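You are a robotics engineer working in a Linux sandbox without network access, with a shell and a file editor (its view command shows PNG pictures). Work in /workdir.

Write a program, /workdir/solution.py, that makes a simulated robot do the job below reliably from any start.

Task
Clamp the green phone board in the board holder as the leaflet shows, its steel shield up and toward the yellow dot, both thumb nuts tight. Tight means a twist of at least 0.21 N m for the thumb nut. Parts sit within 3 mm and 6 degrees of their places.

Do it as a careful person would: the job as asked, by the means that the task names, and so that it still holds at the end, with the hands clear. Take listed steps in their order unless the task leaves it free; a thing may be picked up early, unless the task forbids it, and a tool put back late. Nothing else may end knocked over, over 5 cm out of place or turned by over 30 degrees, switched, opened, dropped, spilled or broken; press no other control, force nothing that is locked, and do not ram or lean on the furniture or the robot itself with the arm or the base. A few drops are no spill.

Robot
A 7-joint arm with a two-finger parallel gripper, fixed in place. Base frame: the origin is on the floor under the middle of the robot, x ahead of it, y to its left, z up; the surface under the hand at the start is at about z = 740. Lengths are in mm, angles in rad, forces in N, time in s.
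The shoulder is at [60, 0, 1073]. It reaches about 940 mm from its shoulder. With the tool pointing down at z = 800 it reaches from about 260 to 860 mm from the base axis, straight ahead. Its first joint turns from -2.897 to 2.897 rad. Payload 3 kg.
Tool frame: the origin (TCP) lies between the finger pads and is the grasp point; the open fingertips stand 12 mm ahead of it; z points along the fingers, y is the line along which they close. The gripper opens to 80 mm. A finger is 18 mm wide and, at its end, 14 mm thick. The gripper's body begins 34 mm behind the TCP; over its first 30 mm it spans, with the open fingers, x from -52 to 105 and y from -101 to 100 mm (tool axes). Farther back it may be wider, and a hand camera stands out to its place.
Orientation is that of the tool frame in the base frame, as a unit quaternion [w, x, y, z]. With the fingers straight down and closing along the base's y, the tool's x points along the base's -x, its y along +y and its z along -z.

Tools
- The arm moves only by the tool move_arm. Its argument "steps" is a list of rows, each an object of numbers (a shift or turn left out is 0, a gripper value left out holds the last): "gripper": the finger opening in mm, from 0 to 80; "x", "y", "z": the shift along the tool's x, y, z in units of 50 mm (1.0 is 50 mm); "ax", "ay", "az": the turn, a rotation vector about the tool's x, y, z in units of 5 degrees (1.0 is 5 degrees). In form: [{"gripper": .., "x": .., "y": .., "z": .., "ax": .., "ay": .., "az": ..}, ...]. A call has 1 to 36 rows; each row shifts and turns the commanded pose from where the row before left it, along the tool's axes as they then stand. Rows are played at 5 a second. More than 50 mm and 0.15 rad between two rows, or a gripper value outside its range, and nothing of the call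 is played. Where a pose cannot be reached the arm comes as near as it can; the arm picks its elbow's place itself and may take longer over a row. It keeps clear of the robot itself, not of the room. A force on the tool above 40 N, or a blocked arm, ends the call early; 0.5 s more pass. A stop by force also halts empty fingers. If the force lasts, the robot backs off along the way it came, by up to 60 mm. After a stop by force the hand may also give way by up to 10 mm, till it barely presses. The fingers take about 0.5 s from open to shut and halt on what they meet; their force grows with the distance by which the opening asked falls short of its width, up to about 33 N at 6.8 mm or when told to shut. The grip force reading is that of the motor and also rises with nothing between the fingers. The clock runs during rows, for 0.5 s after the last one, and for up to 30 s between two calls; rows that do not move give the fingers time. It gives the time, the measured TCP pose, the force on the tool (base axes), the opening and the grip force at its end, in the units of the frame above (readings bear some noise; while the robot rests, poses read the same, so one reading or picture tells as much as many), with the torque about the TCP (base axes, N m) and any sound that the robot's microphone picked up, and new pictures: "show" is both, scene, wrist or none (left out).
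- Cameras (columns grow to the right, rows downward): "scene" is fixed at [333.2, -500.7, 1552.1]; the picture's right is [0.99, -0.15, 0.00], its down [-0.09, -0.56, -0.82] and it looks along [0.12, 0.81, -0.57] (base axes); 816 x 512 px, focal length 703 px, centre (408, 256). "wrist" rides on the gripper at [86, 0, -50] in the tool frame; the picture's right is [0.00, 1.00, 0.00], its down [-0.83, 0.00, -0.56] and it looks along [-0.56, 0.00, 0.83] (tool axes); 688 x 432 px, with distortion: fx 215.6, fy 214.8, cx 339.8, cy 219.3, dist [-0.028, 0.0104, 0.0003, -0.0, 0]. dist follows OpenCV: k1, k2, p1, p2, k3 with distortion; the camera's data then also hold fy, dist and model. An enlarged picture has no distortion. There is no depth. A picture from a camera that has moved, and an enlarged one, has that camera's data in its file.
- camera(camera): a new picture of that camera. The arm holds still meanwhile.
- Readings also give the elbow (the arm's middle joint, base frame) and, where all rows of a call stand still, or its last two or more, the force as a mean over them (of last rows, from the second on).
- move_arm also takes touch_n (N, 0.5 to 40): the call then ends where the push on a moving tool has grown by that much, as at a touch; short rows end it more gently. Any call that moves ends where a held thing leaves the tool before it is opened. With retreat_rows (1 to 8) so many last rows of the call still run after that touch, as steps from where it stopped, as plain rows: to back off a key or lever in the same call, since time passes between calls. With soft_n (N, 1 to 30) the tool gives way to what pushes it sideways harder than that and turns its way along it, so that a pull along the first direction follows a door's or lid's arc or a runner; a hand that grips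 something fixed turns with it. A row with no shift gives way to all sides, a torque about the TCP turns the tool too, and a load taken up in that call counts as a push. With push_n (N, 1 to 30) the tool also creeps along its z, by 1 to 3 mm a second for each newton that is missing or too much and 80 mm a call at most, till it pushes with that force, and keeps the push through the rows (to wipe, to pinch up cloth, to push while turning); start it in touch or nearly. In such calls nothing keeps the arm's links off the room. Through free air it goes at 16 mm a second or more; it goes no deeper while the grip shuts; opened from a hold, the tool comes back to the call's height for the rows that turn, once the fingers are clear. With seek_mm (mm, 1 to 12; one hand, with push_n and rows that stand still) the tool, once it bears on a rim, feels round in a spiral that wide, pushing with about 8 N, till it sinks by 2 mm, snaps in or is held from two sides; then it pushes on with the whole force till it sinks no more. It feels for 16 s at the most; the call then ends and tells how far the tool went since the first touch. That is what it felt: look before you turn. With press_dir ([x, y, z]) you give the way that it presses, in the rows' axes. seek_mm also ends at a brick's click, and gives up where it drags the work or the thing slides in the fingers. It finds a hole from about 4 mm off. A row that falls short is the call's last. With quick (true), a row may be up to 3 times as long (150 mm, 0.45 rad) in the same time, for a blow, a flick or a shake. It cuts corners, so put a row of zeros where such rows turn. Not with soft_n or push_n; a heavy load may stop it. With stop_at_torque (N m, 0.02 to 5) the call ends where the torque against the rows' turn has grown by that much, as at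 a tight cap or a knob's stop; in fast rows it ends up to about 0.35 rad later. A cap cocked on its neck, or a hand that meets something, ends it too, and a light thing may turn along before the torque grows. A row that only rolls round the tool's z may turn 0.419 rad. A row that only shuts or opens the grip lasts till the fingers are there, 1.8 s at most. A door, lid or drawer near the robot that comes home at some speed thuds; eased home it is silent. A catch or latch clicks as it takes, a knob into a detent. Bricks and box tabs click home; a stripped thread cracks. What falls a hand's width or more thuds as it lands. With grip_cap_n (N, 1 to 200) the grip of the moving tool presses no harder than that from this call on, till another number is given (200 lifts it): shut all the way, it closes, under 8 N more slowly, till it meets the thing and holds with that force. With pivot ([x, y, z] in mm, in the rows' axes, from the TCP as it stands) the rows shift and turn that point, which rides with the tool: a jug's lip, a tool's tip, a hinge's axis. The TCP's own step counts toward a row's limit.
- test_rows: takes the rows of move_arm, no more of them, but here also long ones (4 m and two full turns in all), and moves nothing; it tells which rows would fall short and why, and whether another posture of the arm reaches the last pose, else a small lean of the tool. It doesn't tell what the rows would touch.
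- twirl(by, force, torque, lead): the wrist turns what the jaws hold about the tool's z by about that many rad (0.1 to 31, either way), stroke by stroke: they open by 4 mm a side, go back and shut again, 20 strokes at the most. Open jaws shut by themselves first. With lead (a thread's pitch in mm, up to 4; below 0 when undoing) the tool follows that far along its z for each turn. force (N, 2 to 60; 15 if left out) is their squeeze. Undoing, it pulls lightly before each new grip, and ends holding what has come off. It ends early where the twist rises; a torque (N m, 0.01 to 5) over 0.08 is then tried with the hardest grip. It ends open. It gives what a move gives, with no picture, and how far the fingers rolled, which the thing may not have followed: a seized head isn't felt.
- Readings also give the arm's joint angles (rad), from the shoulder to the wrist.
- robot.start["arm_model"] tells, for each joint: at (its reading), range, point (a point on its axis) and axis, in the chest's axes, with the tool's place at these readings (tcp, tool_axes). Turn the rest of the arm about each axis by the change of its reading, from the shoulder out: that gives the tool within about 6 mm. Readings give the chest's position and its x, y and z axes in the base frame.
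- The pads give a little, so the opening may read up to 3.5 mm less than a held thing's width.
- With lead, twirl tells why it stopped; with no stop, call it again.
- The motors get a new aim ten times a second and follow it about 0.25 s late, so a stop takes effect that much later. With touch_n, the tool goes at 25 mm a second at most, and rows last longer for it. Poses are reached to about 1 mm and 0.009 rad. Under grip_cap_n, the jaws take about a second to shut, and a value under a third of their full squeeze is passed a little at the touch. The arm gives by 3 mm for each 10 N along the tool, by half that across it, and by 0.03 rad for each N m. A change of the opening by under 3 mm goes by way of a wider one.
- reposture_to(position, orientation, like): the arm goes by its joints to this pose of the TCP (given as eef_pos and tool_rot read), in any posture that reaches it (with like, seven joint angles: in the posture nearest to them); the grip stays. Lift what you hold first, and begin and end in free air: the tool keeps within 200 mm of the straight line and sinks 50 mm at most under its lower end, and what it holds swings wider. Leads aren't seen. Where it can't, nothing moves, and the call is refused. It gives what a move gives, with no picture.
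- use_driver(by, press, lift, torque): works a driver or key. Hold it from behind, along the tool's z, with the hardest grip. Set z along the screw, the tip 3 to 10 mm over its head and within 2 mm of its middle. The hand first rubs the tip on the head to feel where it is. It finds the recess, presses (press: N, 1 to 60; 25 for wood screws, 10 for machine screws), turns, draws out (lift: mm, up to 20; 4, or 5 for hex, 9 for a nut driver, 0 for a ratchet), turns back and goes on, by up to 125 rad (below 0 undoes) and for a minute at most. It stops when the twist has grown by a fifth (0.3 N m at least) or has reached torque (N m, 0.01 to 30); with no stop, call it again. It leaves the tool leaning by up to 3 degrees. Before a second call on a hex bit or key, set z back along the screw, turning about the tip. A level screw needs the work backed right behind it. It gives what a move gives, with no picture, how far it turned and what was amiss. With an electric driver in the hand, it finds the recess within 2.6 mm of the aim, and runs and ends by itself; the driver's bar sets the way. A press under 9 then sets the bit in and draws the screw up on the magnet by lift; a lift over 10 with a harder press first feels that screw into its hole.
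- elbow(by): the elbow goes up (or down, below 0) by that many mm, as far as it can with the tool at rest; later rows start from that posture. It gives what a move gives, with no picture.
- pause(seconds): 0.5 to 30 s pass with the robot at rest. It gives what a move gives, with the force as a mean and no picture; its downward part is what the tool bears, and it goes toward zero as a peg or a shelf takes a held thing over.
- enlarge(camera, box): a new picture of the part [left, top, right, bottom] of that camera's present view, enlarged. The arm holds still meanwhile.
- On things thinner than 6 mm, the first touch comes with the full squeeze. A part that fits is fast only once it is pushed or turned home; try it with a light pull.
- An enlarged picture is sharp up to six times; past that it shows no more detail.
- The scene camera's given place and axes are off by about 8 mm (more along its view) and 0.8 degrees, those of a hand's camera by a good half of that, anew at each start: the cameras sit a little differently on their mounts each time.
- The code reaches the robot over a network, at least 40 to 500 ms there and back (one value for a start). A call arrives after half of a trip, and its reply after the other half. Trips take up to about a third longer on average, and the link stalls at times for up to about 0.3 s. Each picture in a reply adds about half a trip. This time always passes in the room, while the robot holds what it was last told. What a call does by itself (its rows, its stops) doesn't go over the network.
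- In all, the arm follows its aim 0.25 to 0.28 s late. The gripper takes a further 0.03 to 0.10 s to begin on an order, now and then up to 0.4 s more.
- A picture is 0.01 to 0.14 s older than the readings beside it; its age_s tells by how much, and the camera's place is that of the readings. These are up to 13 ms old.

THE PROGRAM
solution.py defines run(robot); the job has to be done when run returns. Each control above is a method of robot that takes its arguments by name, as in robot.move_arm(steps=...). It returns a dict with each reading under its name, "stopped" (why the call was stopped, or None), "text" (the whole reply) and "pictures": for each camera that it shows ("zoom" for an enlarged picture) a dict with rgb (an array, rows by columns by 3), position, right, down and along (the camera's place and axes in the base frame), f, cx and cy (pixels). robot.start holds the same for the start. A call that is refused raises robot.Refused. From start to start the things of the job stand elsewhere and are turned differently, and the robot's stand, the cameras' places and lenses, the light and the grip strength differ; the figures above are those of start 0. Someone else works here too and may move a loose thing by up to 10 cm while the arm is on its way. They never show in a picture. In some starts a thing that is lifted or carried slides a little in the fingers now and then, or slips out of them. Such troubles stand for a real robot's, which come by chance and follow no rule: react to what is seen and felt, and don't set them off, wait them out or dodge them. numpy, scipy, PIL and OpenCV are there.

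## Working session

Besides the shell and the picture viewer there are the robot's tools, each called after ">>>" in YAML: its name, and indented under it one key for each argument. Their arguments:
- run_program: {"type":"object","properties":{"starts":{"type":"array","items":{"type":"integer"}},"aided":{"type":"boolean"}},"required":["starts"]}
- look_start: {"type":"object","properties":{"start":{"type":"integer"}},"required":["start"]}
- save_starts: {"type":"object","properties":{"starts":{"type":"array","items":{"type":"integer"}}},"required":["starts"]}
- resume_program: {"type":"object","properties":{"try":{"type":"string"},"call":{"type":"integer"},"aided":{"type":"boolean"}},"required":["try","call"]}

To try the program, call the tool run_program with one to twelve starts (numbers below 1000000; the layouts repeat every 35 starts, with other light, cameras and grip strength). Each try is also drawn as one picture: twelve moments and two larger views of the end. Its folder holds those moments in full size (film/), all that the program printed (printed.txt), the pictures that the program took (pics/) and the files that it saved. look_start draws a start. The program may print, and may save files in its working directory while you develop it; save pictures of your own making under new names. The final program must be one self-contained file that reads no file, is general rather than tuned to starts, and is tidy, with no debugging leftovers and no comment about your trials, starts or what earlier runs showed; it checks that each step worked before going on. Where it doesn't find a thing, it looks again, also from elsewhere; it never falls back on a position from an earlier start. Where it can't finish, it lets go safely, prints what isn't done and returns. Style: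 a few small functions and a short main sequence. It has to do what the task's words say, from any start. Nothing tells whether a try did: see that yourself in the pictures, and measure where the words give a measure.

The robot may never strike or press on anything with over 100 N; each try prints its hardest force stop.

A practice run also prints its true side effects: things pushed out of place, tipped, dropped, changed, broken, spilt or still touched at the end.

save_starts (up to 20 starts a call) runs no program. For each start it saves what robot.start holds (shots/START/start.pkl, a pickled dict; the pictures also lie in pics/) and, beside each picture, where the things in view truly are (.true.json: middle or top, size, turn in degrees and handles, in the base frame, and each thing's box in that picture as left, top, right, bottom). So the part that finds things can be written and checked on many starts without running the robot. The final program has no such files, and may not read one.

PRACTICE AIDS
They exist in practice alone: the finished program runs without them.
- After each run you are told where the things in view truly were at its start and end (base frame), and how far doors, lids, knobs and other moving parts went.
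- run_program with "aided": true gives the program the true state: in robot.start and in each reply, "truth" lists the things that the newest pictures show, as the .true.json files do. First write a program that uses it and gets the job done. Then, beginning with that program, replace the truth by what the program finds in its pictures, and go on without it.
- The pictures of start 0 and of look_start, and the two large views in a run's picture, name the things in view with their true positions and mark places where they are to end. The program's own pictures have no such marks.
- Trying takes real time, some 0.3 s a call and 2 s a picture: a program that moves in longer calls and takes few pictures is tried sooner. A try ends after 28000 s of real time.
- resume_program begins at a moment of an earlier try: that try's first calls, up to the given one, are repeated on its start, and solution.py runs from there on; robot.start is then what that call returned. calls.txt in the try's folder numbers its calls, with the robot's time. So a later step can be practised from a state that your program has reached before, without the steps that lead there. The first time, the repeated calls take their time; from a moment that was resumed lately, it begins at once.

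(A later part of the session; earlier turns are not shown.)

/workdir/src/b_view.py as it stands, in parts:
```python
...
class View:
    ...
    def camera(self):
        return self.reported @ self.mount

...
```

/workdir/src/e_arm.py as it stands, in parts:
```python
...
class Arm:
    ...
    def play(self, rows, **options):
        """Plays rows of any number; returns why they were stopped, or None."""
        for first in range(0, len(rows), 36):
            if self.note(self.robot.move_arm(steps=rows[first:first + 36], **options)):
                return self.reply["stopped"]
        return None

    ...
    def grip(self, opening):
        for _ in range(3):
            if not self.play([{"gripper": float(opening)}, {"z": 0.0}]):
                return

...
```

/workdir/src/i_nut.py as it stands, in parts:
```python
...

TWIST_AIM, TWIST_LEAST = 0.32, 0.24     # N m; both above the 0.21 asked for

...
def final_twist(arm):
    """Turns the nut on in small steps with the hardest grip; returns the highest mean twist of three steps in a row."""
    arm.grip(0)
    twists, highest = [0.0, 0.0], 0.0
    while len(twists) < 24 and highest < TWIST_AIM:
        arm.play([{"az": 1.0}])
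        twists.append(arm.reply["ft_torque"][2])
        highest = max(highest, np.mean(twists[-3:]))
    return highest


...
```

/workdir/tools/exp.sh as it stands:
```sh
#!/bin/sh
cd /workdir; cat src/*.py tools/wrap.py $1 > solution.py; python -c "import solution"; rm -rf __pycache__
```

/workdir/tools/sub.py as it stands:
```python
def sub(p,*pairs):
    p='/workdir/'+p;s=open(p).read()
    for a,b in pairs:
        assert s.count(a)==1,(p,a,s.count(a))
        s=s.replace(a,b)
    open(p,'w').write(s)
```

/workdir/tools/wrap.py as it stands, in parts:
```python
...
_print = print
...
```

View /workdir/runs/040_start353/film.png

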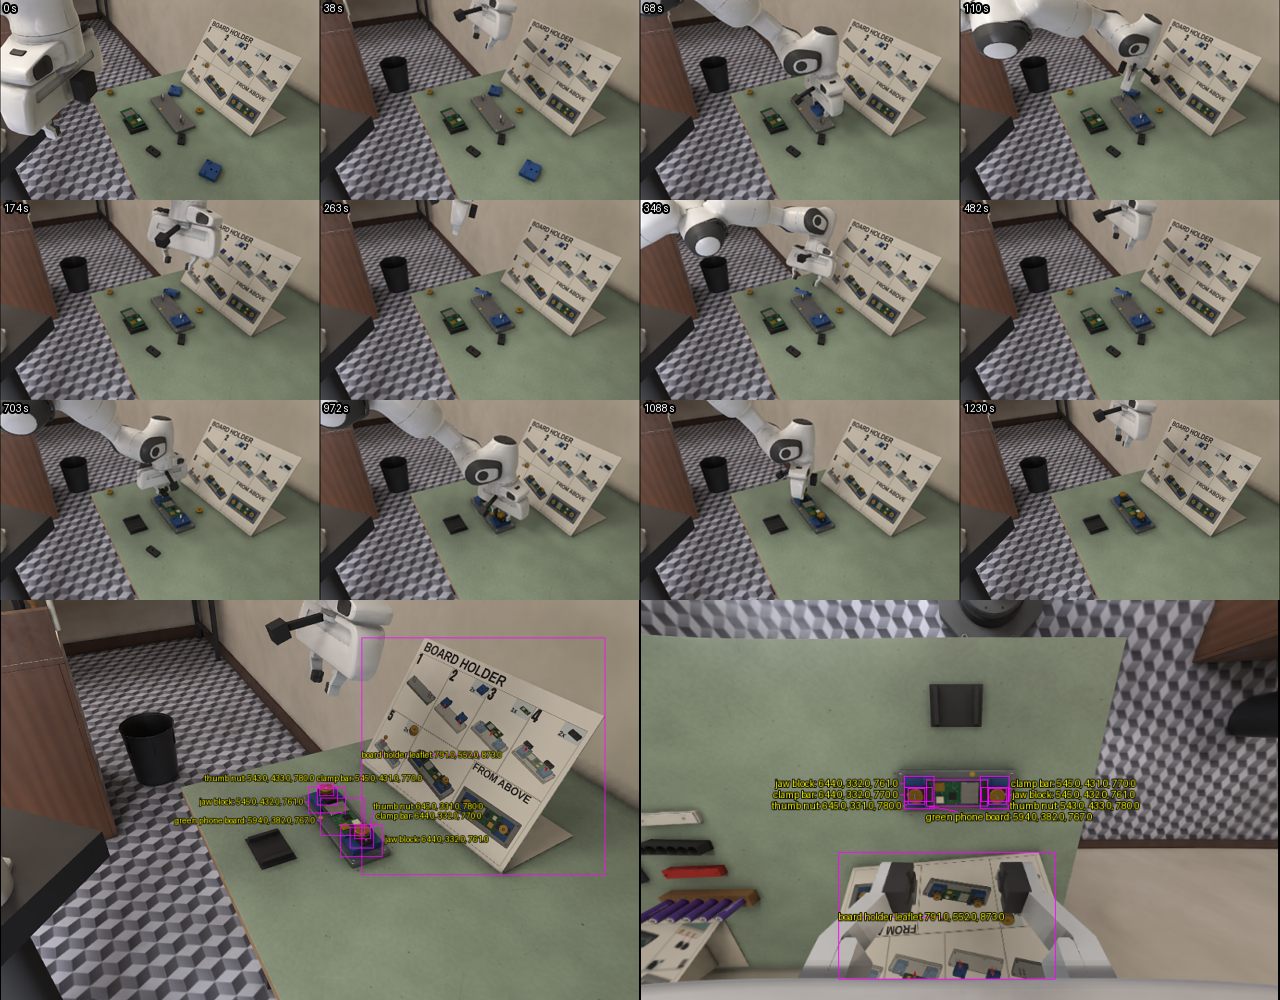

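```bash
cd /workdir; grep -h -E "TWIST|twirl|nut height" runs/040_start310/log.txt | cut -c1-260; echo; grep -h TWIST runs/02[36]*/log.txt runs/031*/log.txt runs/040*/log.txt | awk '{for(i=1;i<=NF;i++) if($i=="TWIST"){t=$(i+1)}; if (t<0.32) print}' | cut -c1-300
```

```text
[224  416.3]  nut height 5.97 guess 5.82 q=0.90/0.98
[229  422.7]  twirl 13.998 6 None
[232  479.1]  nut height 3.57 guess 3.74 q=0.89/0.98
[237  485.5]  twirl 13.998 6 None
[240  542.5]  nut height 1.3 guess 1.34 q=0.90/0.85
[245  548.9]  twirl 9.913 6 the twist at the wrist rose to the torque asked for
[248  601.5]  nut height 0.03 guess 0 q=0.88/0.83
[260  618.3] TWIST 0.393 ff 24.4  |27.3 0.09 |26.8 0.07 |26.7 -0.05 |25.5 0.0 |25.7 0.36 |25.4 0.48 |25.9 0.34
[263  622.4]  nut height -0.4 guess 0.03 q=0.89/0.84
[290  668.8]  nut height 5.71 guess 5.81 q=0.89/0.98
[295  675.2]  twirl 13.998 6 None
[298  732.4]  nut height 3.7 guess 3.49 q=0.89/0.98
[303  738.9]  twirl 13.998 6 None
[306  795.7]  nut height 1.28 guess 1.47 q=0.89/0.84
[309  799.2]  twirl 9.32 6 the twist at the wrist rose to the torque asked for
[312  849.2]  nut height -0.51 guess 0 q=0.90/0.85
[339  883.8] TWIST 0.26 ff 22.9  |27.2 0.13 |27.0 0.04 |26.3 -0.05 |25.8 -0.07 |25.8 0.29 |25.9 0.1 |26.5 0.31 |26.9 0.26 |27.1 0.21 |27.3 0.16 |27.3 0.17 |27.0 -0.01 |26.5 0.01 |25.7 -0.06 |25.6 0.32 |26.2 0.18 |26.5 0.26 |27.1 0.25 |27.2 0.15 |27.2 0.16 |27.
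[342  889.0]  nut height 0.01 guess -0.51 q=0.88/0.83

[328  730.4] TWIST 0.253 ff 24.3  |27.0 0.2 |27.3 0.17 |27.3 0.12 |27.3 0.0 |26.6 0.1 |26.0 -0.07 |25.7 0.08 |25.7 0.21 |25.7 0.23 |26.0 0.23 |26.3 0.22 |26.9 0.23 |27.2 0.16 |27.2 0.18 |27.2 0.07 |26.5 -0.03 |26.2 0.0 |25.4 -0.03 |25.7 0.38 |26.1 0.19 |26.9 0.19 |26.9 0.2
[273  573.9] TWIST 0.293 ff 24.8  |25.6 0.19 |26.0 0.28 |26.6 0.28 |27.0 0.18 |27.5 0.25 |27.6 0.16 |27.4 0.09 |26.6 -0.04 |26.0 -0.13 |25.4 0.08 |25.4 0.27 |25.8 0.42 |26.5 0.19 |26.9 0.21 |27.3 0.26 |27.4 0.12 |26.8 -0.12 |26.8 0.03 |26.5 0.01 |25.4 -0.15 |25.7 0.36 |26.5 0.4
[251  546.6] TWIST 0.313 ff 24.5  |27.1 0.15 |27.2 0.19 |27.3 0.12 |27.2 0.05 |26.9 -0.05 |26.5 -0.08 |25.6 -0.1 |25.5 0.24 |25.4 0.38 |25.9 0.3 |26.7 0.26 |27.2 0.21 |27.2 0.13 |27.2 0.12 |27.1 0.07 |26.9 -0.07 |26.4 -0.13 |25.3 -0.09 |26.0 0.28 |26.4 0.22 |27.1 0.19 |27.2 0.18
[339  883.8] TWIST 0.26 ff 22.9  |27.2 0.13 |27.0 0.04 |26.3 -0.05 |25.8 -0.07 |25.8 0.29 |25.9 0.1 |26.5 0.31 |26.9 0.26 |27.1 0.21 |27.3 0.16 |27.3 0.17 |27.0 -0.01 |26.5 0.01 |25.7 -0.06 |25.6 0.32 |26.2 0.18 |26.5 0.26 |27.1 0.25 |27.2 0.15 |27.2 0.16 |27.2 0.12 |26.5 0.05
```

>>> run_program:
  starts: [400,401,402,403,404,405,406,407,408,409,410,411]

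```text
start 400: the program ran to its end; ended at 871 s after 330 calls; force stops 0; side effects: none; picture: runs/041_start400/film.png
truly, at the start (base frame, mm): jaw block middle [-4.0, 693.0, 749.0], turned -128.0 degrees; clamp bar middle [2.0, 500.0, 744.0], turned -44.0 degrees; jaw block middle [420.0, 472.0, 749.0], turned 162.0 degrees; clamp bar middle [346.0, 603.0, 744.0], turned 92.0 degrees; green phone board middle [144.0, 530.0, 752.0], turned -19.0 degrees; thumb nut middle [39.0, 438.0, 747.0], turned 57.0 degrees; thumb nut middle [216.0, 753.0, 747.0], turned -2.0 degrees
truly, at the end (base frame, mm): jaw block middle [130.0, 640.0, 761.0], turned -180.0 degrees; clamp bar middle [269.0, 640.0, 770.0], turned 0.0 degrees; jaw block middle [270.0, 640.0, 761.0], turned 0.0 degrees; clamp bar middle [130.0, 640.0, 770.0], turned 180.0 degrees; green phone board middle [200.0, 640.0, 767.0], turned 0.0 degrees; thumb nut middle [272.0, 640.0, 780.0], turned 83.0 degrees; thumb nut middle [128.0, 640.0, 780.0], turned -95.0 degrees; board holder leaflet middle [204.0, 914.0, 873.0], turned -6.0 degrees
Starting over: the jaw block is not seen where it should be
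[262  607.5] TWIST 0.257 ff 19.7
[324  858.9] TWIST 0.327 ff 20.0
[330  870.9] cpu 61

start 401: the program ran to its end; ended at 745 s after 300 calls; force stops 0; side effects: none; picture: runs/041_start401/film.png
truly, at the start (base frame, mm): jaw block middle [431.0, 679.0, 749.0], turned 178.0 degrees; clamp bar middle [639.0, 627.0, 744.0], turned 157.0 degrees; jaw block middle [687.0, 436.0, 749.0], turned -5.0 degrees; clamp bar middle [756.0, 353.0, 744.0], turned 14.0 degrees; green phone board middle [437.0, 426.0, 755.0], turned -20.0 degrees; thumb nut middle [514.0, 525.0, 747.0], turned 14.0 degrees; thumb nut middle [657.0, 366.0, 747.0], turned 147.0 degrees
truly, at the end (base frame, mm): jaw block middle [509.0, 609.0, 761.0], turned 135.0 degrees; clamp bar middle [509.0, 609.0, 770.0], turned 135.0 degrees; jaw block middle [609.0, 509.0, 761.0], turned -46.0 degrees; clamp bar middle [609.0, 509.0, 770.0], turned -46.0 degrees; green phone board middle [559.0, 559.0, 767.0], turned -45.0 degrees; thumb nut middle [610.0, 508.0, 780.0], turned 59.0 degrees; thumb nut middle [508.0, 609.0, 780.0], turned 170.0 degrees; board holder leaflet middle [788.0, 714.0, 873.0], turned -51.0 degrees
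[176  256.9]   STOPPED move_arm stopped in row 7: the held thing left the tool; the commanded pose is now the measured one
[237  498.2] TWIST 0.407 ff 40.0
[294  734.9] TWIST 0.38 ff 39.8
[300  745.2] cpu 50

start 402: the program ran to its end; ended at 780 s after 292 calls; force stops 0; side effects: none; picture: runs/041_start402/film.png
truly, at the start (base frame, mm): jaw block middle [352.0, 589.0, 749.0], turned 144.0 degrees; clamp bar middle [597.0, 465.0, 744.0], turned -129.0 degrees; jaw block middle [629.0, 344.0, 749.0], turned 167.0 degrees; clamp bar middle [444.0, 511.0, 744.0], turned -134.0 degrees; green phone board middle [385.0, 420.0, 754.0], turned -44.0 degrees; thumb nut middle [233.0, 582.0, 747.0], turned 142.0 degrees; thumb nut middle [649.0, 589.0, 747.0], turned 68.0 degrees
truly, at the end (base frame, mm): jaw block middle [538.0, 509.0, 761.0], turned -46.0 degrees; clamp bar middle [438.0, 607.0, 770.0], turned 135.0 degrees; jaw block middle [439.0, 609.0, 761.0], turned 135.0 degrees; clamp bar middle [538.0, 509.0, 770.0], turned -45.0 degrees; green phone board middle [488.0, 559.0, 767.0], turned -45.0 degrees; thumb nut middle [437.0, 609.0, 780.0], turned 119.0 degrees; thumb nut middle [539.0, 508.0, 780.0], turned -65.0 degrees; board holder leaflet middle [668.0, 772.0, 873.0], turned -43.0 degrees
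[223  518.6] TWIST 0.39 ff 37.9
[286  767.9] TWIST 0.367 ff 37.7
[292  779.8] cpu 47

start 403: the program ran to its end; ended at 843 s after 329 calls; force stops 0; side effects: none; picture: runs/041_start403/film.png
truly, at the start (base frame, mm): jaw block middle [458.0, 491.0, 749.0], turned 53.0 degrees; clamp bar middle [555.0, 575.0, 744.0], turned 133.0 degrees; jaw block middle [709.0, 386.0, 749.0], turned 158.0 degrees; clamp bar middle [554.0, 398.0, 744.0], turned -15.0 degrees; green phone board middle [418.0, 363.0, 752.0], turned -48.0 degrees; thumb nut middle [389.0, 608.0, 747.0], turned -180.0 degrees; thumb nut middle [289.0, 509.0, 747.0], turned 4.0 degrees
truly, at the end (base frame, mm): jaw block middle [573.0, 474.0, 761.0], turned -47.0 degrees; clamp bar middle [474.0, 572.0, 770.0], turned 134.0 degrees; jaw block middle [474.0, 573.0, 761.0], turned 136.0 degrees; clamp bar middle [573.0, 473.0, 770.0], turned -45.0 degrees; green phone board middle [524.0, 524.0, 767.0], turned -45.0 degrees; thumb nut middle [472.0, 574.0, 780.0], turned 150.0 degrees; thumb nut middle [574.0, 472.0, 780.0], turned -31.0 degrees; board holder leaflet middle [774.0, 646.0, 873.0], turned -47.0 degrees
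[259  578.3] TWIST 0.35 ff 23.1
[323  830.8] TWIST 0.33 ff 22.6
[329  842.6] cpu 62

start 404: the program ran to its end; ended at 764 s after 324 calls; force stops 0; side effects: none; picture: runs/041_start404/film.png
truly, at the start (base frame, mm): jaw block middle [323.0, 587.0, 749.0], turned 13.0 degrees; clamp bar middle [296.0, 486.0, 744.0], turned -133.0 degrees; jaw block middle [661.0, 470.0, 749.0], turned -160.0 degrees; clamp bar middle [717.0, 362.0, 744.0], turned -86.0 degrees; green phone board middle [378.0, 442.0, 754.0], turned -76.0 degrees; thumb nut middle [419.0, 713.0, 747.0], turned -24.0 degrees; thumb nut middle [563.0, 232.0, 747.0], turned 119.0 degrees
truly, at the end (base frame, mm): jaw block middle [573.0, 474.0, 761.0], turned -45.0 degrees; clamp bar middle [474.0, 573.0, 770.0], turned 135.0 degrees; jaw block middle [474.0, 573.0, 761.0], turned 135.0 degrees; clamp bar middle [573.0, 473.0, 770.0], turned -45.0 degrees; green phone board middle [524.0, 523.0, 767.0], turned -45.0 degrees; thumb nut middle [472.0, 574.0, 780.0], turned -4.0 degrees; thumb nut middle [574.0, 472.0, 780.0], turned -34.0 degrees; board holder leaflet middle [683.0, 731.0, 873.0], turned -40.0 degrees
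[257  516.8] TWIST 0.363 ff 24.5
[318  753.0] TWIST 0.323 ff 24.1
[324  763.6] cpu 44

start 405: the program ran to its end; ended at 763 s after 307 calls; force stops 0; side effects: none; picture: runs/041_start405/film.png
truly, at the start (base frame, mm): jaw block middle [237.0, 464.0, 749.0], turned 114.0 degrees; clamp bar middle [286.0, 322.0, 744.0], turned 128.0 degrees; jaw block middle [436.0, 677.0, 749.0], turned -54.0 degrees; clamp bar middle [496.0, 617.0, 744.0], turned 37.0 degrees; green phone board middle [492.0, 428.0, 755.0], turned 53.0 degrees; thumb nut middle [308.0, 522.0, 747.0], turned -27.0 degrees; thumb nut middle [552.0, 357.0, 747.0], turned -46.0 degrees
truly, at the end (base frame, mm): jaw block middle [346.0, 474.0, 761.0], turned -135.0 degrees; clamp bar middle [446.0, 573.0, 770.0], turned 45.0 degrees; jaw block middle [446.0, 573.0, 761.0], turned 45.0 degrees; clamp bar middle [346.0, 474.0, 770.0], turned -134.0 degrees; green phone board middle [395.0, 523.0, 767.0], turned 45.0 degrees; thumb nut middle [447.0, 574.0, 780.0], turned 34.0 degrees; thumb nut middle [345.0, 472.0, 780.0], turned -103.0 degrees; board holder leaflet middle [221.0, 721.0, 873.0], turned 41.0 degrees
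[237  508.4] TWIST 0.383 ff 33.7
[301  752.6] TWIST 0.443 ff 33.8
[307  762.9] cpu 52

start 406: the program ran to its end; ended at 908 s after 368 calls; force stops 0; side effects: none; picture: runs/041_start406/film.png
truly, at the start (base frame, mm): jaw block middle [329.0, 591.0, 749.0], turned -174.0 degrees; clamp bar middle [410.0, 514.0, 744.0], turned -51.0 degrees; jaw block middle [637.0, 495.0, 749.0], turned -22.0 degrees; clamp bar middle [436.0, 341.0, 744.0], turned 48.0 degrees; green phone board middle [481.0, 410.0, 744.0], turned -49.0 degrees; thumb nut middle [208.0, 577.0, 747.0], turned -164.0 degrees; thumb nut middle [608.0, 313.0, 747.0], turned -29.0 degrees
truly, at the end (base frame, mm): jaw block middle [537.0, 509.0, 761.0], turned -45.0 degrees; clamp bar middle [438.0, 608.0, 770.0], turned 134.0 degrees; jaw block middle [439.0, 608.0, 761.0], turned 135.0 degrees; clamp bar middle [538.0, 509.0, 770.0], turned -45.0 degrees; green phone board middle [488.0, 559.0, 767.0], turned -45.0 degrees; thumb nut middle [437.0, 609.0, 780.0], turned 146.0 degrees; thumb nut middle [539.0, 508.0, 780.0], turned -16.0 degrees; board holder leaflet middle [731.0, 660.0, 873.0], turned -40.0 degrees
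[ 73  116.6]   STOPPED move_arm stopped in row 17: the held thing left the tool; the commanded pose is now the measured one
[279  624.3] TWIST 0.363 ff 29.7
Starting over: the thumb nut has shifted in the fingers
[300  656.4]   STOPPED move_arm stopped in row 1: the held thing left the tool; the commanded pose is now the measured one
[362  896.5] TWIST 0.397 ff 29.9
[368  908.0] cpu 90

start 407: the program ran to its end; ended at 817 s after 297 calls; force stops 0; side effects: none; picture: runs/041_start407/film.png
truly, at the start (base frame, mm): jaw block middle [535.0, 689.0, 749.0], turned 19.0 degrees; clamp bar middle [483.0, 399.0, 744.0], turned 38.0 degrees; jaw block middle [675.0, 501.0, 749.0], turned -148.0 degrees; clamp bar middle [597.0, 625.0, 744.0], turned 105.0 degrees; green phone board middle [350.0, 509.0, 751.0], turned -22.0 degrees; thumb nut middle [383.0, 661.0, 747.0], turned 179.0 degrees; thumb nut middle [516.0, 341.0, 747.0], turned 132.0 degrees
truly, at the end (base frame, mm): jaw block middle [573.0, 544.0, 761.0], turned -45.0 degrees; clamp bar middle [573.0, 544.0, 770.0], turned -45.0 degrees; jaw block middle [474.0, 644.0, 761.0], turned 135.0 degrees; clamp bar middle [474.0, 643.0, 770.0], turned 135.0 degrees; green phone board middle [523.0, 594.0, 767.0], turned -45.0 degrees; thumb nut middle [574.0, 543.0, 780.0], turned 148.0 degrees; thumb nut middle [472.0, 645.0, 780.0], turned 169.0 degrees; board holder leaflet middle [759.0, 709.0, 873.0], turned -46.0 degrees
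[225  546.4] TWIST 0.377 ff 40.0
[291  805.0] TWIST 0.377 ff 40.1
[297  817.2] cpu 46

start 408: the program ran to its end; ended at 733 s after 291 calls; force stops 0; side effects: none; picture: runs/041_start408/film.png
truly, at the start (base frame, mm): jaw block middle [122.0, 449.0, 749.0], turned -176.0 degrees; clamp bar middle [302.0, 393.0, 744.0], turned -26.0 degrees; jaw block middle [425.0, 649.0, 749.0], turned -96.0 degrees; clamp bar middle [542.0, 461.0, 744.0], turned -141.0 degrees; green phone board middle [458.0, 392.0, 753.0], turned 51.0 degrees; thumb nut middle [308.0, 304.0, 747.0], turned 11.0 degrees; thumb nut middle [414.0, 290.0, 747.0], turned -71.0 degrees; board holder leaflet middle [182.0, 773.0, 873.0], turned 34.0 degrees
truly, at the end (base frame, mm): jaw block middle [276.0, 473.0, 761.0], turned -136.0 degrees; clamp bar middle [276.0, 473.0, 770.0], turned -136.0 degrees; jaw block middle [375.0, 573.0, 761.0], turned 45.0 degrees; clamp bar middle [375.0, 573.0, 770.0], turned 45.0 degrees; green phone board middle [326.0, 523.0, 767.0], turned 45.0 degrees; thumb nut middle [274.0, 472.0, 780.0], turned -53.0 degrees; thumb nut middle [376.0, 574.0, 780.0], turned -122.0 degrees; board holder leaflet middle [182.0, 773.0, 873.0], turned 34.0 degrees
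[223  486.7] TWIST 0.35 ff 32.6
[285  722.7] TWIST 0.347 ff 31.7
[291  733.1] cpu 63

start 409: the program ran to its end; ended at 810 s after 335 calls; force stops 0; side effects: none; picture: runs/041_start409/film.png
truly, at the start (base frame, mm): jaw block middle [225.0, 720.0, 749.0], turned 17.0 degrees; clamp bar middle [250.0, 575.0, 744.0], turned -64.0 degrees; jaw block middle [602.0, 500.0, 749.0], turned 62.0 degrees; clamp bar middle [511.0, 572.0, 744.0], turned 49.0 degrees; green phone board middle [359.0, 455.0, 749.0], turned -39.0 degrees; thumb nut middle [159.0, 672.0, 747.0], turned 54.0 degrees; thumb nut middle [178.0, 502.0, 747.0], turned 53.0 degrees
truly, at the end (base frame, mm): jaw block middle [431.0, 544.0, 761.0], turned -45.0 degrees; clamp bar middle [332.0, 643.0, 770.0], turned 134.0 degrees; jaw block middle [332.0, 643.0, 761.0], turned 134.0 degrees; clamp bar middle [432.0, 544.0, 770.0], turned -45.0 degrees; green phone board middle [382.0, 593.0, 767.0], turned -45.0 degrees; thumb nut middle [433.0, 543.0, 780.0], turned 37.0 degrees; thumb nut middle [331.0, 645.0, 780.0], turned 34.0 degrees; board holder leaflet middle [589.0, 739.0, 873.0], turned -42.0 degrees
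[106  165.1]   STOPPED move_arm stopped in row 7: the held thing left the tool; the commanded pose is now the measured one
Starting over: the phone board did not come along
[262  557.3] TWIST 0.38 ff 31.1
[329  798.9] TWIST 0.347 ff 31.0
[335  810.1] cpu 74

start 410: the program ran to its end; ended at 787 s after 339 calls; force stops 0; side effects: none; picture: runs/041_start410/film.png
truly, at the start (base frame, mm): jaw block middle [471.0, 533.0, 749.0], turned -136.0 degrees; clamp bar middle [556.0, 403.0, 744.0], turned -122.0 degrees; jaw block middle [574.0, 269.0, 749.0], turned -171.0 degrees; clamp bar middle [643.0, 313.0, 744.0], turned -38.0 degrees; green phone board middle [453.0, 453.0, 755.0], turned -42.0 degrees; thumb nut middle [549.0, 663.0, 747.0], turned 90.0 degrees; thumb nut middle [513.0, 322.0, 747.0], turned 90.0 degrees
truly, at the end (base frame, mm): jaw block middle [609.0, 509.0, 761.0], turned -45.0 degrees; clamp bar middle [609.0, 509.0, 770.0], turned -45.0 degrees; jaw block middle [509.0, 609.0, 761.0], turned 135.0 degrees; clamp bar middle [509.0, 608.0, 770.0], turned 135.0 degrees; green phone board middle [559.0, 559.0, 767.0], turned -45.0 degrees; thumb nut middle [610.0, 508.0, 780.0], turned -6.0 degrees; thumb nut middle [508.0, 610.0, 780.0], turned 121.0 degrees; board holder leaflet middle [789.0, 706.0, 873.0], turned -54.0 degrees
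[ 42   60.6]   STOPPED move_arm stopped in row 7: the held thing left the tool; the commanded pose is now the measured one
Starting over: the jaw block did not come along
[255  526.5] TWIST 0.3 ff 22.1
[333  775.2] TWIST 0.297 ff 21.9
[339  786.8] cpu 58

start 411: the program ran to its end; ended at 822 s after 323 calls; force stops 0; side effects: none; picture: runs/041_start411/film.png
truly, at the start (base frame, mm): jaw block middle [468.0, 732.0, 749.0], turned 45.0 degrees; clamp bar middle [264.0, 544.0, 744.0], turned -54.0 degrees; jaw block middle [610.0, 382.0, 749.0], turned 141.0 degrees; clamp bar middle [484.0, 288.0, 744.0], turned -1.0 degrees; green phone board middle [381.0, 538.0, 743.0], turned -49.0 degrees; thumb nut middle [536.0, 335.0, 747.0], turned 124.0 degrees; thumb nut middle [645.0, 286.0, 747.0], turned 19.0 degrees
truly, at the end (base frame, mm): jaw block middle [474.0, 573.0, 761.0], turned 136.0 degrees; clamp bar middle [573.0, 474.0, 770.0], turned -45.0 degrees; jaw block middle [573.0, 474.0, 761.0], turned -47.0 degrees; clamp bar middle [474.0, 573.0, 770.0], turned 135.0 degrees; green phone board middle [524.0, 524.0, 767.0], turned -45.0 degrees; thumb nut middle [472.0, 574.0, 780.0], turned 151.0 degrees; thumb nut middle [574.0, 472.0, 780.0], turned 59.0 degrees; board holder leaflet middle [735.0, 679.0, 873.0], turned -49.0 degrees
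[ 70  112.3]   STOPPED move_arm stopped in row 11: the held thing left the tool; the commanded pose is now the measured one
[264  577.8] TWIST 0.32 ff 31.7
[317  811.0] TWIST 0.32 ff 31.9
[323  822.4] cpu 55
```

```bash
cd /workdir; grep -h -E "TWIST|twirl|nut height" runs/041_start400/log.txt | cut -c1-420; sed -n 232,240p runs/041_start400/calls.txt; cat tools/e5.py
```

```text
[215  396.3]  nut height 6.07 guess 6.18 q=0.81/0.97
[220  402.9]  twirl 13.998 6 None
[223  458.3]  nut height 3.82 guess 3.84 q=0.83/0.97
[228  464.9]  twirl 13.998 6 None
[231  522.2]  nut height 1.61 guess 1.59 q=0.81/0.76
[235  527.3]  twirl 10.455 6 the twist at the wrist rose to the torque asked for
[238  578.1]  nut height -0.04 guess 0 q=0.82/0.77
[262  607.5] TWIST 0.257 ff 19.7  |25.9 -0.15 |25.6 0.17 |25.6 0.3 |25.7 0.18 |27.0 0.21 |27.2 0.16 |27.5 0.08 |27.5 0.12 |27.4 0.02 |26.9 -0.02 |26.3 -0.02 |25.5 -0.24 |25.8 0.35 |26.5 0.24 |27.1 0.18 |27.0 0.11 |27.1 0.11 |27.0 0.09 |26.8 0.02 |26.3 -0.07 |25.5 -0.11 |25.5 0.19
[265  614.3]  nut height -0.13 guess -0.04 q=0.81/0.76
[294  667.9]  nut height 6.02 guess 6.36 q=0.82/0.97
[297  671.5]  twirl 13.998 6 None
[300  728.5]  nut height 3.65 guess 3.79 q=0.82/0.97
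[302  730.6]  twirl 13.998 6 None
[305  787.2]  nut height 1.72 guess 1.42 q=0.82/0.77
[310  793.8]  twirl 9.338 6 the twist at the wrist rose to the torque asked for
[313  843.6]  nut height 0.26 guess 0.24 q=0.81/0.76
[324  858.9] TWIST 0.327 ff 20.0  |27.4 0.05 |27.3 0.0 |26.0 -0.07 |25.6 -0.05 |25.6 0.35 |25.6 0.3 |26.3 0.33
[327  863.1]  nut height -0.03 guess 0.26 q=0.83/0.78
232 524.3 s move_arm
233 525.8 s move_arm
234 527.3 s move_arm
235 574.5 s twirl
236 575.8 s move_arm
237 578.1 s move_arm
238 578.5 s enlarge
239 581.4 s move_arm
240 582.9 s move_arm

def upset(bench, part, want):
    g = globals(); old = g['set_down'], g['open_seats'], g['check_hold']
    def set_down_(grasp):
        options = []
        for pitch in np.arange(-0.4, 1.45, 0.05):
            hand = Thing(hand_shape(grasp.opening), hand_pose((0, 0, 0), 0, pitch))
            load = Thing(grasp.part, hand.T @ grasp.in_hand)
            options.append((abs(want - tilt_of(load.T)) + 0.1 * (lowest(load) - lowest(load, hand)), raised(load.T, -lowest(load, hand))))
        return min(options, key=lambda option: option[0])
    g['set_down'], g['open_seats'] = set_down_, lambda b, p: []
    for k in range(4):
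        try:
            found = bench.survey(part, 0)
            t = max(found, key=lambda t: tilt_of(t.T) - 0.0001 * apart(t.T, bench.base @ flat(0, -100)))
            if abs(tilt_of(t.T) - want) < 0.3: break
            thing, grasp = approach(bench, [t]); pick(bench, thing, grasp)
        except Trouble as e: print('upset trouble', e)
        try: put_aside(bench)
        except Trouble as e: print('upset trouble', e)
    _print('UPSET', part.name, rel(t.T).round())
    say('UPSET', part.name, rel(t.T).round())
    g['set_down'], g['open_seats'] = old[:2]
def main(robot):
    arm = Arm(robot); bench = Bench(arm)
    globals()['tighten'] = lambda b, n: True
    for part, want in ((BLOCK, np.pi), (NUT, np.pi)):
        upset(bench, part, want)
        try:
            install(bench, part); install(bench, part)
        except Trouble as e: print('Not done', e)
_run = main
```

```bash
cd /workdir; cat > tools/e8.py <<'E'

def run(robot):
    here = np.array(robot.start["eef_pos"][:2])
    def yaw():
        t = robot.camera(camera="wrist")["truth"]; t = t["things"] if isinstance(t, dict) else t
        y = [round(x["yaw"], 1) for x in t if x["name"] == "thumb nut" and np.linalg.norm(x["centre"][:2] - here) < 20]
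        return y[0] if y else None
    _print("start", yaw())
    robot.move_arm(steps=[{"gripper": 0.0}, {"z": 0.0}])
    out = []
    for k in range(60):
        r = robot.move_arm(steps=[{"az": 0.5}])
        out.append(f"{yaw()}:{r['ft_torque'][2]}")
    _print(" ".join(out))
E
tools/exp.sh tools/e8.py
```

```text
(no output)
```

>>> resume_program:
  try: "041_start400"
  call: 239
  aided: true

```text
start 400: the program ran to its end; ended at 685 s after 122 calls; force stops 0; side effects: bc nut0 is still touched; picture: runs/042_start400/film.png
truly, at the start (base frame, mm): jaw block middle [-4.0, 693.0, 749.0], turned -128.0 degrees; clamp bar middle [2.0, 500.0, 744.0], turned -44.0 degrees; jaw block middle [420.0, 472.0, 749.0], turned 162.0 degrees; clamp bar middle [346.0, 603.0, 744.0], turned 92.0 degrees; green phone board middle [144.0, 530.0, 752.0], turned -19.0 degrees; thumb nut middle [39.0, 438.0, 747.0], turned 57.0 degrees; thumb nut middle [216.0, 753.0, 747.0], turned -2.0 degrees
truly, at the end (base frame, mm): jaw block middle [130.0, 640.0, 761.0], turned -180.0 degrees; clamp bar middle [269.0, 640.0, 770.0], turned 0.0 degrees; jaw block middle [270.0, 640.0, 761.0], turned 0.0 degrees; clamp bar middle [130.0, 640.0, 770.0], turned 180.0 degrees; green phone board middle [200.0, 640.0, 767.0], turned 0.0 degrees; thumb nut middle [272.0, 640.0, 780.0], turned 81.0 degrees; thumb nut middle [216.0, 753.0, 747.0], turned -2.0 degrees; board holder leaflet middle [204.0, 914.0, 873.0], turned -6.0 degrees
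start 91.0
91.0:-0.04 91.0:-0.03 92.0:-0.07 91.0:0.25 90.0:0.19 87.0:0.39 85.0:0.28 85.0:0.32 85.0:0.21 84.0:0.24 84.0:0.15 84.0:0.23 84.0:0.15 84.0:0.16 84.0:0.17 84.0:0.06 84.0:0.07 84.0:0.07 84.0:0.01 84.0:-0.05 84.0:0.06 84.0:-0.05 84.0:-0.04 84.0:-0.08 84.0:0.23 84.0:0.27 83.0:0.3 83.0:0.31 83.0:0.18 83.0:0.2 83.0:0.24 83.0:0.17 82.0:0.18 82.0:0.07 82.0:0.09 82.0:0.12 82.0:-0.04 82.0:0.03 82.0:0.05 82.0:0.0 83.0:-0.06 83.0:-0.14 83.0:0.05 82.0:0.33 82.0:0.27 82.0:0.28 82.0:0.21 82.0:0.26 81.0:0.19 81.0:0.21 81.0:0.06 81.0:0.16 81.0:0.11 81.0:0.12 81.0:0.06 81.0:-0.02 81.0:-0.01 81.0:0.0 81.0:-0.05 81.0:-0.08
```

```bash
cd /workdir; python - <<'E'
exec(open('tools/sub.py').read())
sub('src/i_nut.py',
('''    """Turns the nut on in small steps with the hardest grip; returns the highest mean twist of three steps in a row."""
    arm.grip(0)
    twists, highest = [0.0, 0.0], 0.0
    while len(twists) < 24 and highest < TWIST_AIM:
        arm.play([{"az": 1.0}])
        twists.append(arm.reply["ft_torque"][2])
        highest = max(highest, np.mean(twists[-3:]))
    return highest
''','''    """Turns the nut on in small steps with the hardest grip, and settles for less than the aim where the pads slip;
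    returns the mean twist of the last three steps."""
    arm.grip(0)
    twists = [0.0, 0.0]
    for enough in 22 * [TWIST_AIM] + 42 * [TWIST_LEAST]:
        arm.play([{"az": 0.5}])
        twists.append(arm.reply["ft_torque"][2])
        if np.mean(twists[-3:]) > enough:
            break
    return np.mean(twists[-3:])
'''),
("TWIST_AIM, TWIST_LEAST = 0.32, 0.24 ","TWIST_AIM, TWIST_LEAST = 0.32, 0.25 "))
E
sed -n 1,62p src/i_nut.py; tools/build.sh dev; rm -rf /tmp/src_v6; cp -r src /tmp/src_v6
```

```text
# ---------------------------------------------------------------- tightening

TWIST_AIM, TWIST_LEAST = 0.32, 0.25     # N m; both above the 0.21 asked for


def hand_at_nut(seat, height, turn=0.0):
    """The hand round a nut that stands so high over its seat, the wrist so far from the middle of its range."""
    return hand_pose(apply(seat, (0, 0, height + 17)), bearing(seat[:3, 3]) + np.pi / 4 + turn)


def nut_height(bench, seat, guess):
    """Lifts the open hand off a nut and sees how high this still stands over its seat."""
    bench.arm.grip(42)
    bench.travel(hand_at_nut(seat, guess + 30))
    view = bench.arm.look(around(Thing(NUT, raised(seat, guess)), 12))
    stages = [([seat @ flat(z=height, yaw=turn) for turn in NUT.lookalikes], *ON_STUD) for height in (guess, 0, 6)]
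    T = best_fit(NUT, stages, view, [Thing(BASE, bench.base)])
    if T is None:
        raise Trouble("a thumb nut is not seen on its stud")
    return T[2, 3] - seat[2, 3]


def final_twist(arm):
    """Turns the nut on in small steps with the hardest grip, and settles for less than the aim where the pads slip;
    returns the mean twist of the last three steps."""
    arm.grip(0)
    twists = [0.0, 0.0]
    for enough in 22 * [TWIST_AIM] + 42 * [TWIST_LEAST]:
        arm.play([{"az": 0.5}])
        twists.append(arm.reply["ft_torque"][2])
        if np.mean(twists[-3:]) > enough:
            break
    return np.mean(twists[-3:])


def tighten(bench, nut):
    """Runs a nut down its stud and twists it; tells whether it is then down and tight."""
    arm, seat = bench.arm, min(bench.seats[NUT], key=lambda T: apart(T, nut.T))
    height, snug = nut_height(bench, seat, nut.T[2, 3] - seat[2, 3]), False
    for _ in range(12):
        arm.settle(hand_at_nut(seat, height, 0.9 * snug))
        if snug:
            snug, twist = False, final_twist(arm)
        else:
            stopped = arm.note(arm.robot.twirl(by=14, force=15, torque=0.2, lead=1))
            height = max(0, height - arm.reply["fingers rolled"] / (2 * np.pi))
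            snug, twist = bool(stopped) or height == 0, 0
        height = nut_height(bench, seat, height)
        if twist > TWIST_LEAST and height < 1.5:
            print(f"A thumb nut is tight at {twist:.2f} N m.")
            return True
    return False


# ---------------------------------------------------------------- the job

ORDER = (BLOCK, BLOCK, BOARD, BAR, BAR, NUT, NUT)


def set_up(arm):
    for _ in range(3):
        try:
1195 solution.py
```

```bash
cd /workdir; ls; ls src tools; wc -l src/*.py solution.py; cat tools/build.sh
```

```text
pics
runs
shots
solution.py
src
start0
tools
view
src:
a_geom.py
b_view.py
c_shape.py
c_things.py
d_fit.py
e_arm.py
f_bench.py
g_plan.py
h_hand.py
i_nut.py

tools:
ba0.py
boards.pkl
boards2.pkl
build.sh
bundle.pkl
bundle.py
bundle2.pkl
bundle2.py
cal6.pkl
cal6.py
cal7.py
dbg.py
e1.py
e2.py
e3.py
e4.py
e5.py
e6.py
e7.py
e8.py
e_res.py
ends.py
exp.sh
flip0.py
layouts.pkl
lg.sh
mkres.py
mont.py
mot.py
p33.py
plan_far.py
plan_far2.py
plan_stats.py
reco.py
rect0.py
screen.py
seated.py
stand.py
stand2.py
sub.py
t1.py
t2.py
t3.py
t4.py
t5.py
t6.py
tcol.py
tcol2.py
wrap.py
    70 src/a_geom.py
    94 src/b_view.py
   102 src/c_shape.py
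    62 src/c_things.py
   121 src/d_fit.py
   134 src/e_arm.py
   202 src/f_bench.py
    96 src/g_plan.py
   126 src/h_hand.py
   113 src/i_nut.py
  1195 solution.py
  2315 total
#!/bin/sh
cd /workdir; cat src/*.py > solution.py; [ "$1" = dev ] && cat tools/wrap.py >> solution.py; python -c "import solution" && wc -l solution.py; rm -rf __pycache__
```

```bash
cd /workdir; cat src/h_hand.py src/i_nut.py
```

```text
# ---------------------------------------------------------------- handling parts

def inspect(bench, thing, snug=False):
    """The thing as a close look shows it, with the hand above it."""
    part, view, others = thing.shape, bench.arm.look(around(thing, 12)), bench.things(but=thing)
    stages = [([T for T in bench.free_seats(part) if apart(T, thing.T) < 6] + [thing.T] * snug, *SNUG)]
    if tilt_of(thing.T) * part.size.max() < 4 and abs(lowest(thing)) < 3:
        stages.append(([flat(*thing.T[:2, 3], TABLE_Z, yaw_of(thing.T))], *LYING))
    T = best_fit(part, stages + [([thing.T], *NEARBY)], view, others)
    if T is None:
        T = recognise(part, flat(*apply(thing.T, part.middle), yaw_of(thing.T)), view, others, [])
    if T is None:
        raise Trouble(f"the {part.name} is not seen where it should be")
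    return Thing(part, T)


def rank(bench, thing):
    """Low for the part to take first: one that lies on the holder, one far out while there is still room, or the easiest."""
    return best_grasp(bench, thing)[0] - 20 * lowest(thing) - max(0, np.linalg.norm(thing.T[:2, 3] - SHOULDER[:2]) - 780)


def approach(bench, found):
    """Brings the hand above one of the parts found: (thing, grasp)."""
    arm, thing = bench.arm, min(found, key=lambda thing: rank(bench, thing))
    bench.loose = [other for other in bench.loose if other is not thing]
    for _ in range(3):
        grasp, place = best_grasp(bench, thing)[1], thing.T[:3, 3]
        above = raised(grasp.hand_for(thing), 55) if grasp else within_reach(hand_pose(place + (0, 0, 90), bearing(place) + 2))
        if alike(arm.T, above, 15):
            break
        bench.travel(above)
        thing = inspect(bench, thing)
    return thing, grasp


def check_hold(arm):
    """Sees how the part really sits between the pads."""
    part, in_hand = arm.held.part, arm.held.in_hand
    view = arm.look(around(Thing(part, arm.T @ in_hand), 15))
    slid = [arm.T @ pose((x, 0, z), (0, lean, 0)) @ in_hand for x in (-7, 0, 7) for z in (-7, 0, 7) for lean in (-0.2, 0, 0.2)]
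    T = best_fit(part, [(starts, *HELD) for starts in ([arm.T @ in_hand], slid)], view, [], arm.T)
    if T is None:
        raise Trouble(f"the {part.name} has shifted in the fingers")
    arm.held = arm.held._replace(in_hand=inv(arm.T) @ T)
    return arm.held


def pick(bench, thing, grasp):
    if grasp is None:
        raise Trouble(f"the hand cannot get at the {thing.shape.name}")
    arm, goal = bench.arm, grasp.hand_for(thing)
    bench.tried.append(goal)
    arm.grip(grasp.opening)
    arm.settle(raised(goal, 22))
    if arm.feel(goal, 4) > 2.5:
        raise Trouble(f"the fingers met something beside the {thing.shape.name}")
    if apart(arm.T, goal) > 0.8:
        arm.move(goal)
    arm.grip(0)
    grasp = grasp._replace(in_hand=inv(arm.T) @ goal @ grasp.in_hand)
    if not grasp.width - 6 < arm.opening < grasp.width + 2.5 or arm.feel(raised(arm.T, 25), 14) > 5 or arm.reply["stopped"]:
        raise Trouble(f"the {thing.shape.name} did not come along")
    arm.held = grasp
    check_hold(arm)
    bench.tried.pop()


def feed(arm, goal, slack):
    """Lowers the hand to a pose, giving way sideways where the part rubs, and eases off; tells whether it got within slack."""
    for force in (5, 8, 11, 11):
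        short = arm.feel(raised(goal, -1.5), force) - 1.5
        if short < slack - 2 or not arm.reply["stopped"]:
            break
        goal = flat(*np.clip(0.15 * np.array(arm.reply["force"][:2]), -1, 1)) @ goal
    if not arm.reply["stopped"]:
        arm.move(raised(arm.T, max(0, short + 1.5)))
    return short < slack


def release(arm):
    """Opens the fingers a little and lifts them off."""
    arm.held = None
    arm.grip(min(80, round(arm.opening + 6.5)))
    arm.move(raised(arm.T, 40))


def let_go(arm):
    """Lowers whatever the fingers hold till it rests, and lifts the hand clear."""
    if arm.opening > 5 and arm.reply["finger_force"] > 10:
        arm.feel(raised(arm.T, -lowest(Thing(hand_shape(round(arm.opening)), arm.T))), 2.5)
        release(arm)
    arm.held = None
    arm.move(arm.clear(arm.T))


def put_aside(bench):
    """Empties the hand, if it can where the part is easy to take anew."""
    arm, grasp = bench.arm, bench.arm.held
    try:
        if grasp and arm.opening > 5:
            cost, place = best_place(bench.things(), grasp, spare_places(bench, grasp))
            if cost < np.inf:
                bench.travel(grasp.hand_at(raised(place, 20)))
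    finally:
        let_go(arm)


def put_in(bench):
    """Lines the held part up over a free seat and feeds it down; returns it as it is then seen."""
    arm, grasp, part = bench.arm, bench.arm.held, bench.arm.held.part
    for _ in range(4):
        cost, seat = best_place(bench.things(), grasp, open_seats(bench, part))
        if cost == np.inf:
            break
        over = raised(seat, BASE_Z + part.entry + 3.5 - seat[2, 3])
        bench.travel(grasp.hand_at(raised(over, 14)))
        grasp = check_hold(arm)
        if best_place(bench.things(), grasp, [(0, seat)])[0] < np.inf:
            arm.settle(grasp.hand_at(over))
            if feed(arm, grasp.hand_at(seat), 11.5 if part is NUT else 3):
                thing = Thing(part, arm.T @ grasp.in_hand)
                release(arm)
                return inspect(bench, thing, snug=True)
    raise Trouble(f"the {part.name} has to be taken anew")


# ---------------------------------------------------------------- tightening

TWIST_AIM, TWIST_LEAST = 0.32, 0.25     # N m; both above the 0.21 asked for


def hand_at_nut(seat, height, turn=0.0):
    """The hand round a nut that stands so high over its seat, the wrist so far from the middle of its range."""
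    return hand_pose(apply(seat, (0, 0, height + 17)), bearing(seat[:3, 3]) + np.pi / 4 + turn)


def nut_height(bench, seat, guess):
    """Lifts the open hand off a nut and sees how high this still stands over its seat."""
    bench.arm.grip(42)
    bench.travel(hand_at_nut(seat, guess + 30))
    view = bench.arm.look(around(Thing(NUT, raised(seat, guess)), 12))
    stages = [([seat @ flat(z=height, yaw=turn) for turn in NUT.lookalikes], *ON_STUD) for height in (guess, 0, 6)]
    T = best_fit(NUT, stages, view, [Thing(BASE, bench.base)])
    if T is None:
        raise Trouble("a thumb nut is not seen on its stud")
    return T[2, 3] - seat[2, 3]


def final_twist(arm):
    """Turns the nut on in small steps with the hardest grip, and settles for less than the aim where the pads slip;
    returns the mean twist of the last three steps."""
    arm.grip(0)
    twists = [0.0, 0.0]
    for enough in 22 * [TWIST_AIM] + 42 * [TWIST_LEAST]:
        arm.play([{"az": 0.5}])
        twists.append(arm.reply["ft_torque"][2])
        if np.mean(twists[-3:]) > enough:
            break
    return np.mean(twists[-3:])


def tighten(bench, nut):
    """Runs a nut down its stud and twists it; tells whether it is then down and tight."""
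    arm, seat = bench.arm, min(bench.seats[NUT], key=lambda T: apart(T, nut.T))
    height, snug = nut_height(bench, seat, nut.T[2, 3] - seat[2, 3]), False
    for _ in range(12):
        arm.settle(hand_at_nut(seat, height, 0.9 * snug))
        if snug:
            snug, twist = False, final_twist(arm)
        else:
            stopped = arm.note(arm.robot.twirl(by=14, force=15, torque=0.2, lead=1))
            height = max(0, height - arm.reply["fingers rolled"] / (2 * np.pi))
            snug, twist = bool(stopped) or height == 0, 0
        height = nut_height(bench, seat, height)
        if twist > TWIST_LEAST and height < 1.5:
            print(f"A thumb nut is tight at {twist:.2f} N m.")
            return True
    return False


# ---------------------------------------------------------------- the job

ORDER = (BLOCK, BLOCK, BOARD, BAR, BAR, NUT, NUT)


def set_up(arm):
    for _ in range(3):
        try:
            arm.raise_elbow()
            return Bench(arm)
        except Trouble as trouble:
            print("Starting over:", trouble)
    raise Trouble("the board holder has not been measured")


def install(bench, part):
    """Puts one more part of a kind into the holder, starting over where a step goes wrong; tells whether it is fast."""
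    for attempt in range(12):
        try:
            put_aside(bench)
            found = bench.survey(part, attempt // 2)
            if not found:
                break
            thing, grasp = approach(bench, found)
            if not bench.in_seat(thing):
                pick(bench, thing, grasp)
                thing = put_in(bench)
            if bench.in_seat(thing):
                fast = part is not NUT or tighten(bench, thing)
                bench.seated.append(thing)
                return fast
        except Trouble as trouble:
            print("Starting over:", trouble)
    raise Trouble(f"a {part.name} is not in its place")


def check_board(bench):
    """A last look, from above: the board has to be where it was put."""
    board = next(thing for thing in bench.seated if thing.shape is BOARD)
    bench.travel(hand_pose(apply(board.T, (0, 0, 80)), yaw_of(bench.base) + np.pi / 2))
    if not bench.in_seat(inspect(bench, board, snug=True)):
        raise Trouble("the phone board has left its place")


def run(robot):
    arm, undone = Arm(robot), list(ORDER)
    try:
        bench = set_up(arm)
        for part in ORDER:
            if install(bench, part):
                undone.remove(part)
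        check_board(bench)
        bench.travel(lookout(bench.base))
    except (Trouble, robot.Refused) as trouble:
        print("Not done:", trouble)
        with contextlib.suppress(Trouble, robot.Refused):
            let_go(arm)
    if undone:
        print("Not done: still loose are", ", ".join(part.name for part in undone))
```

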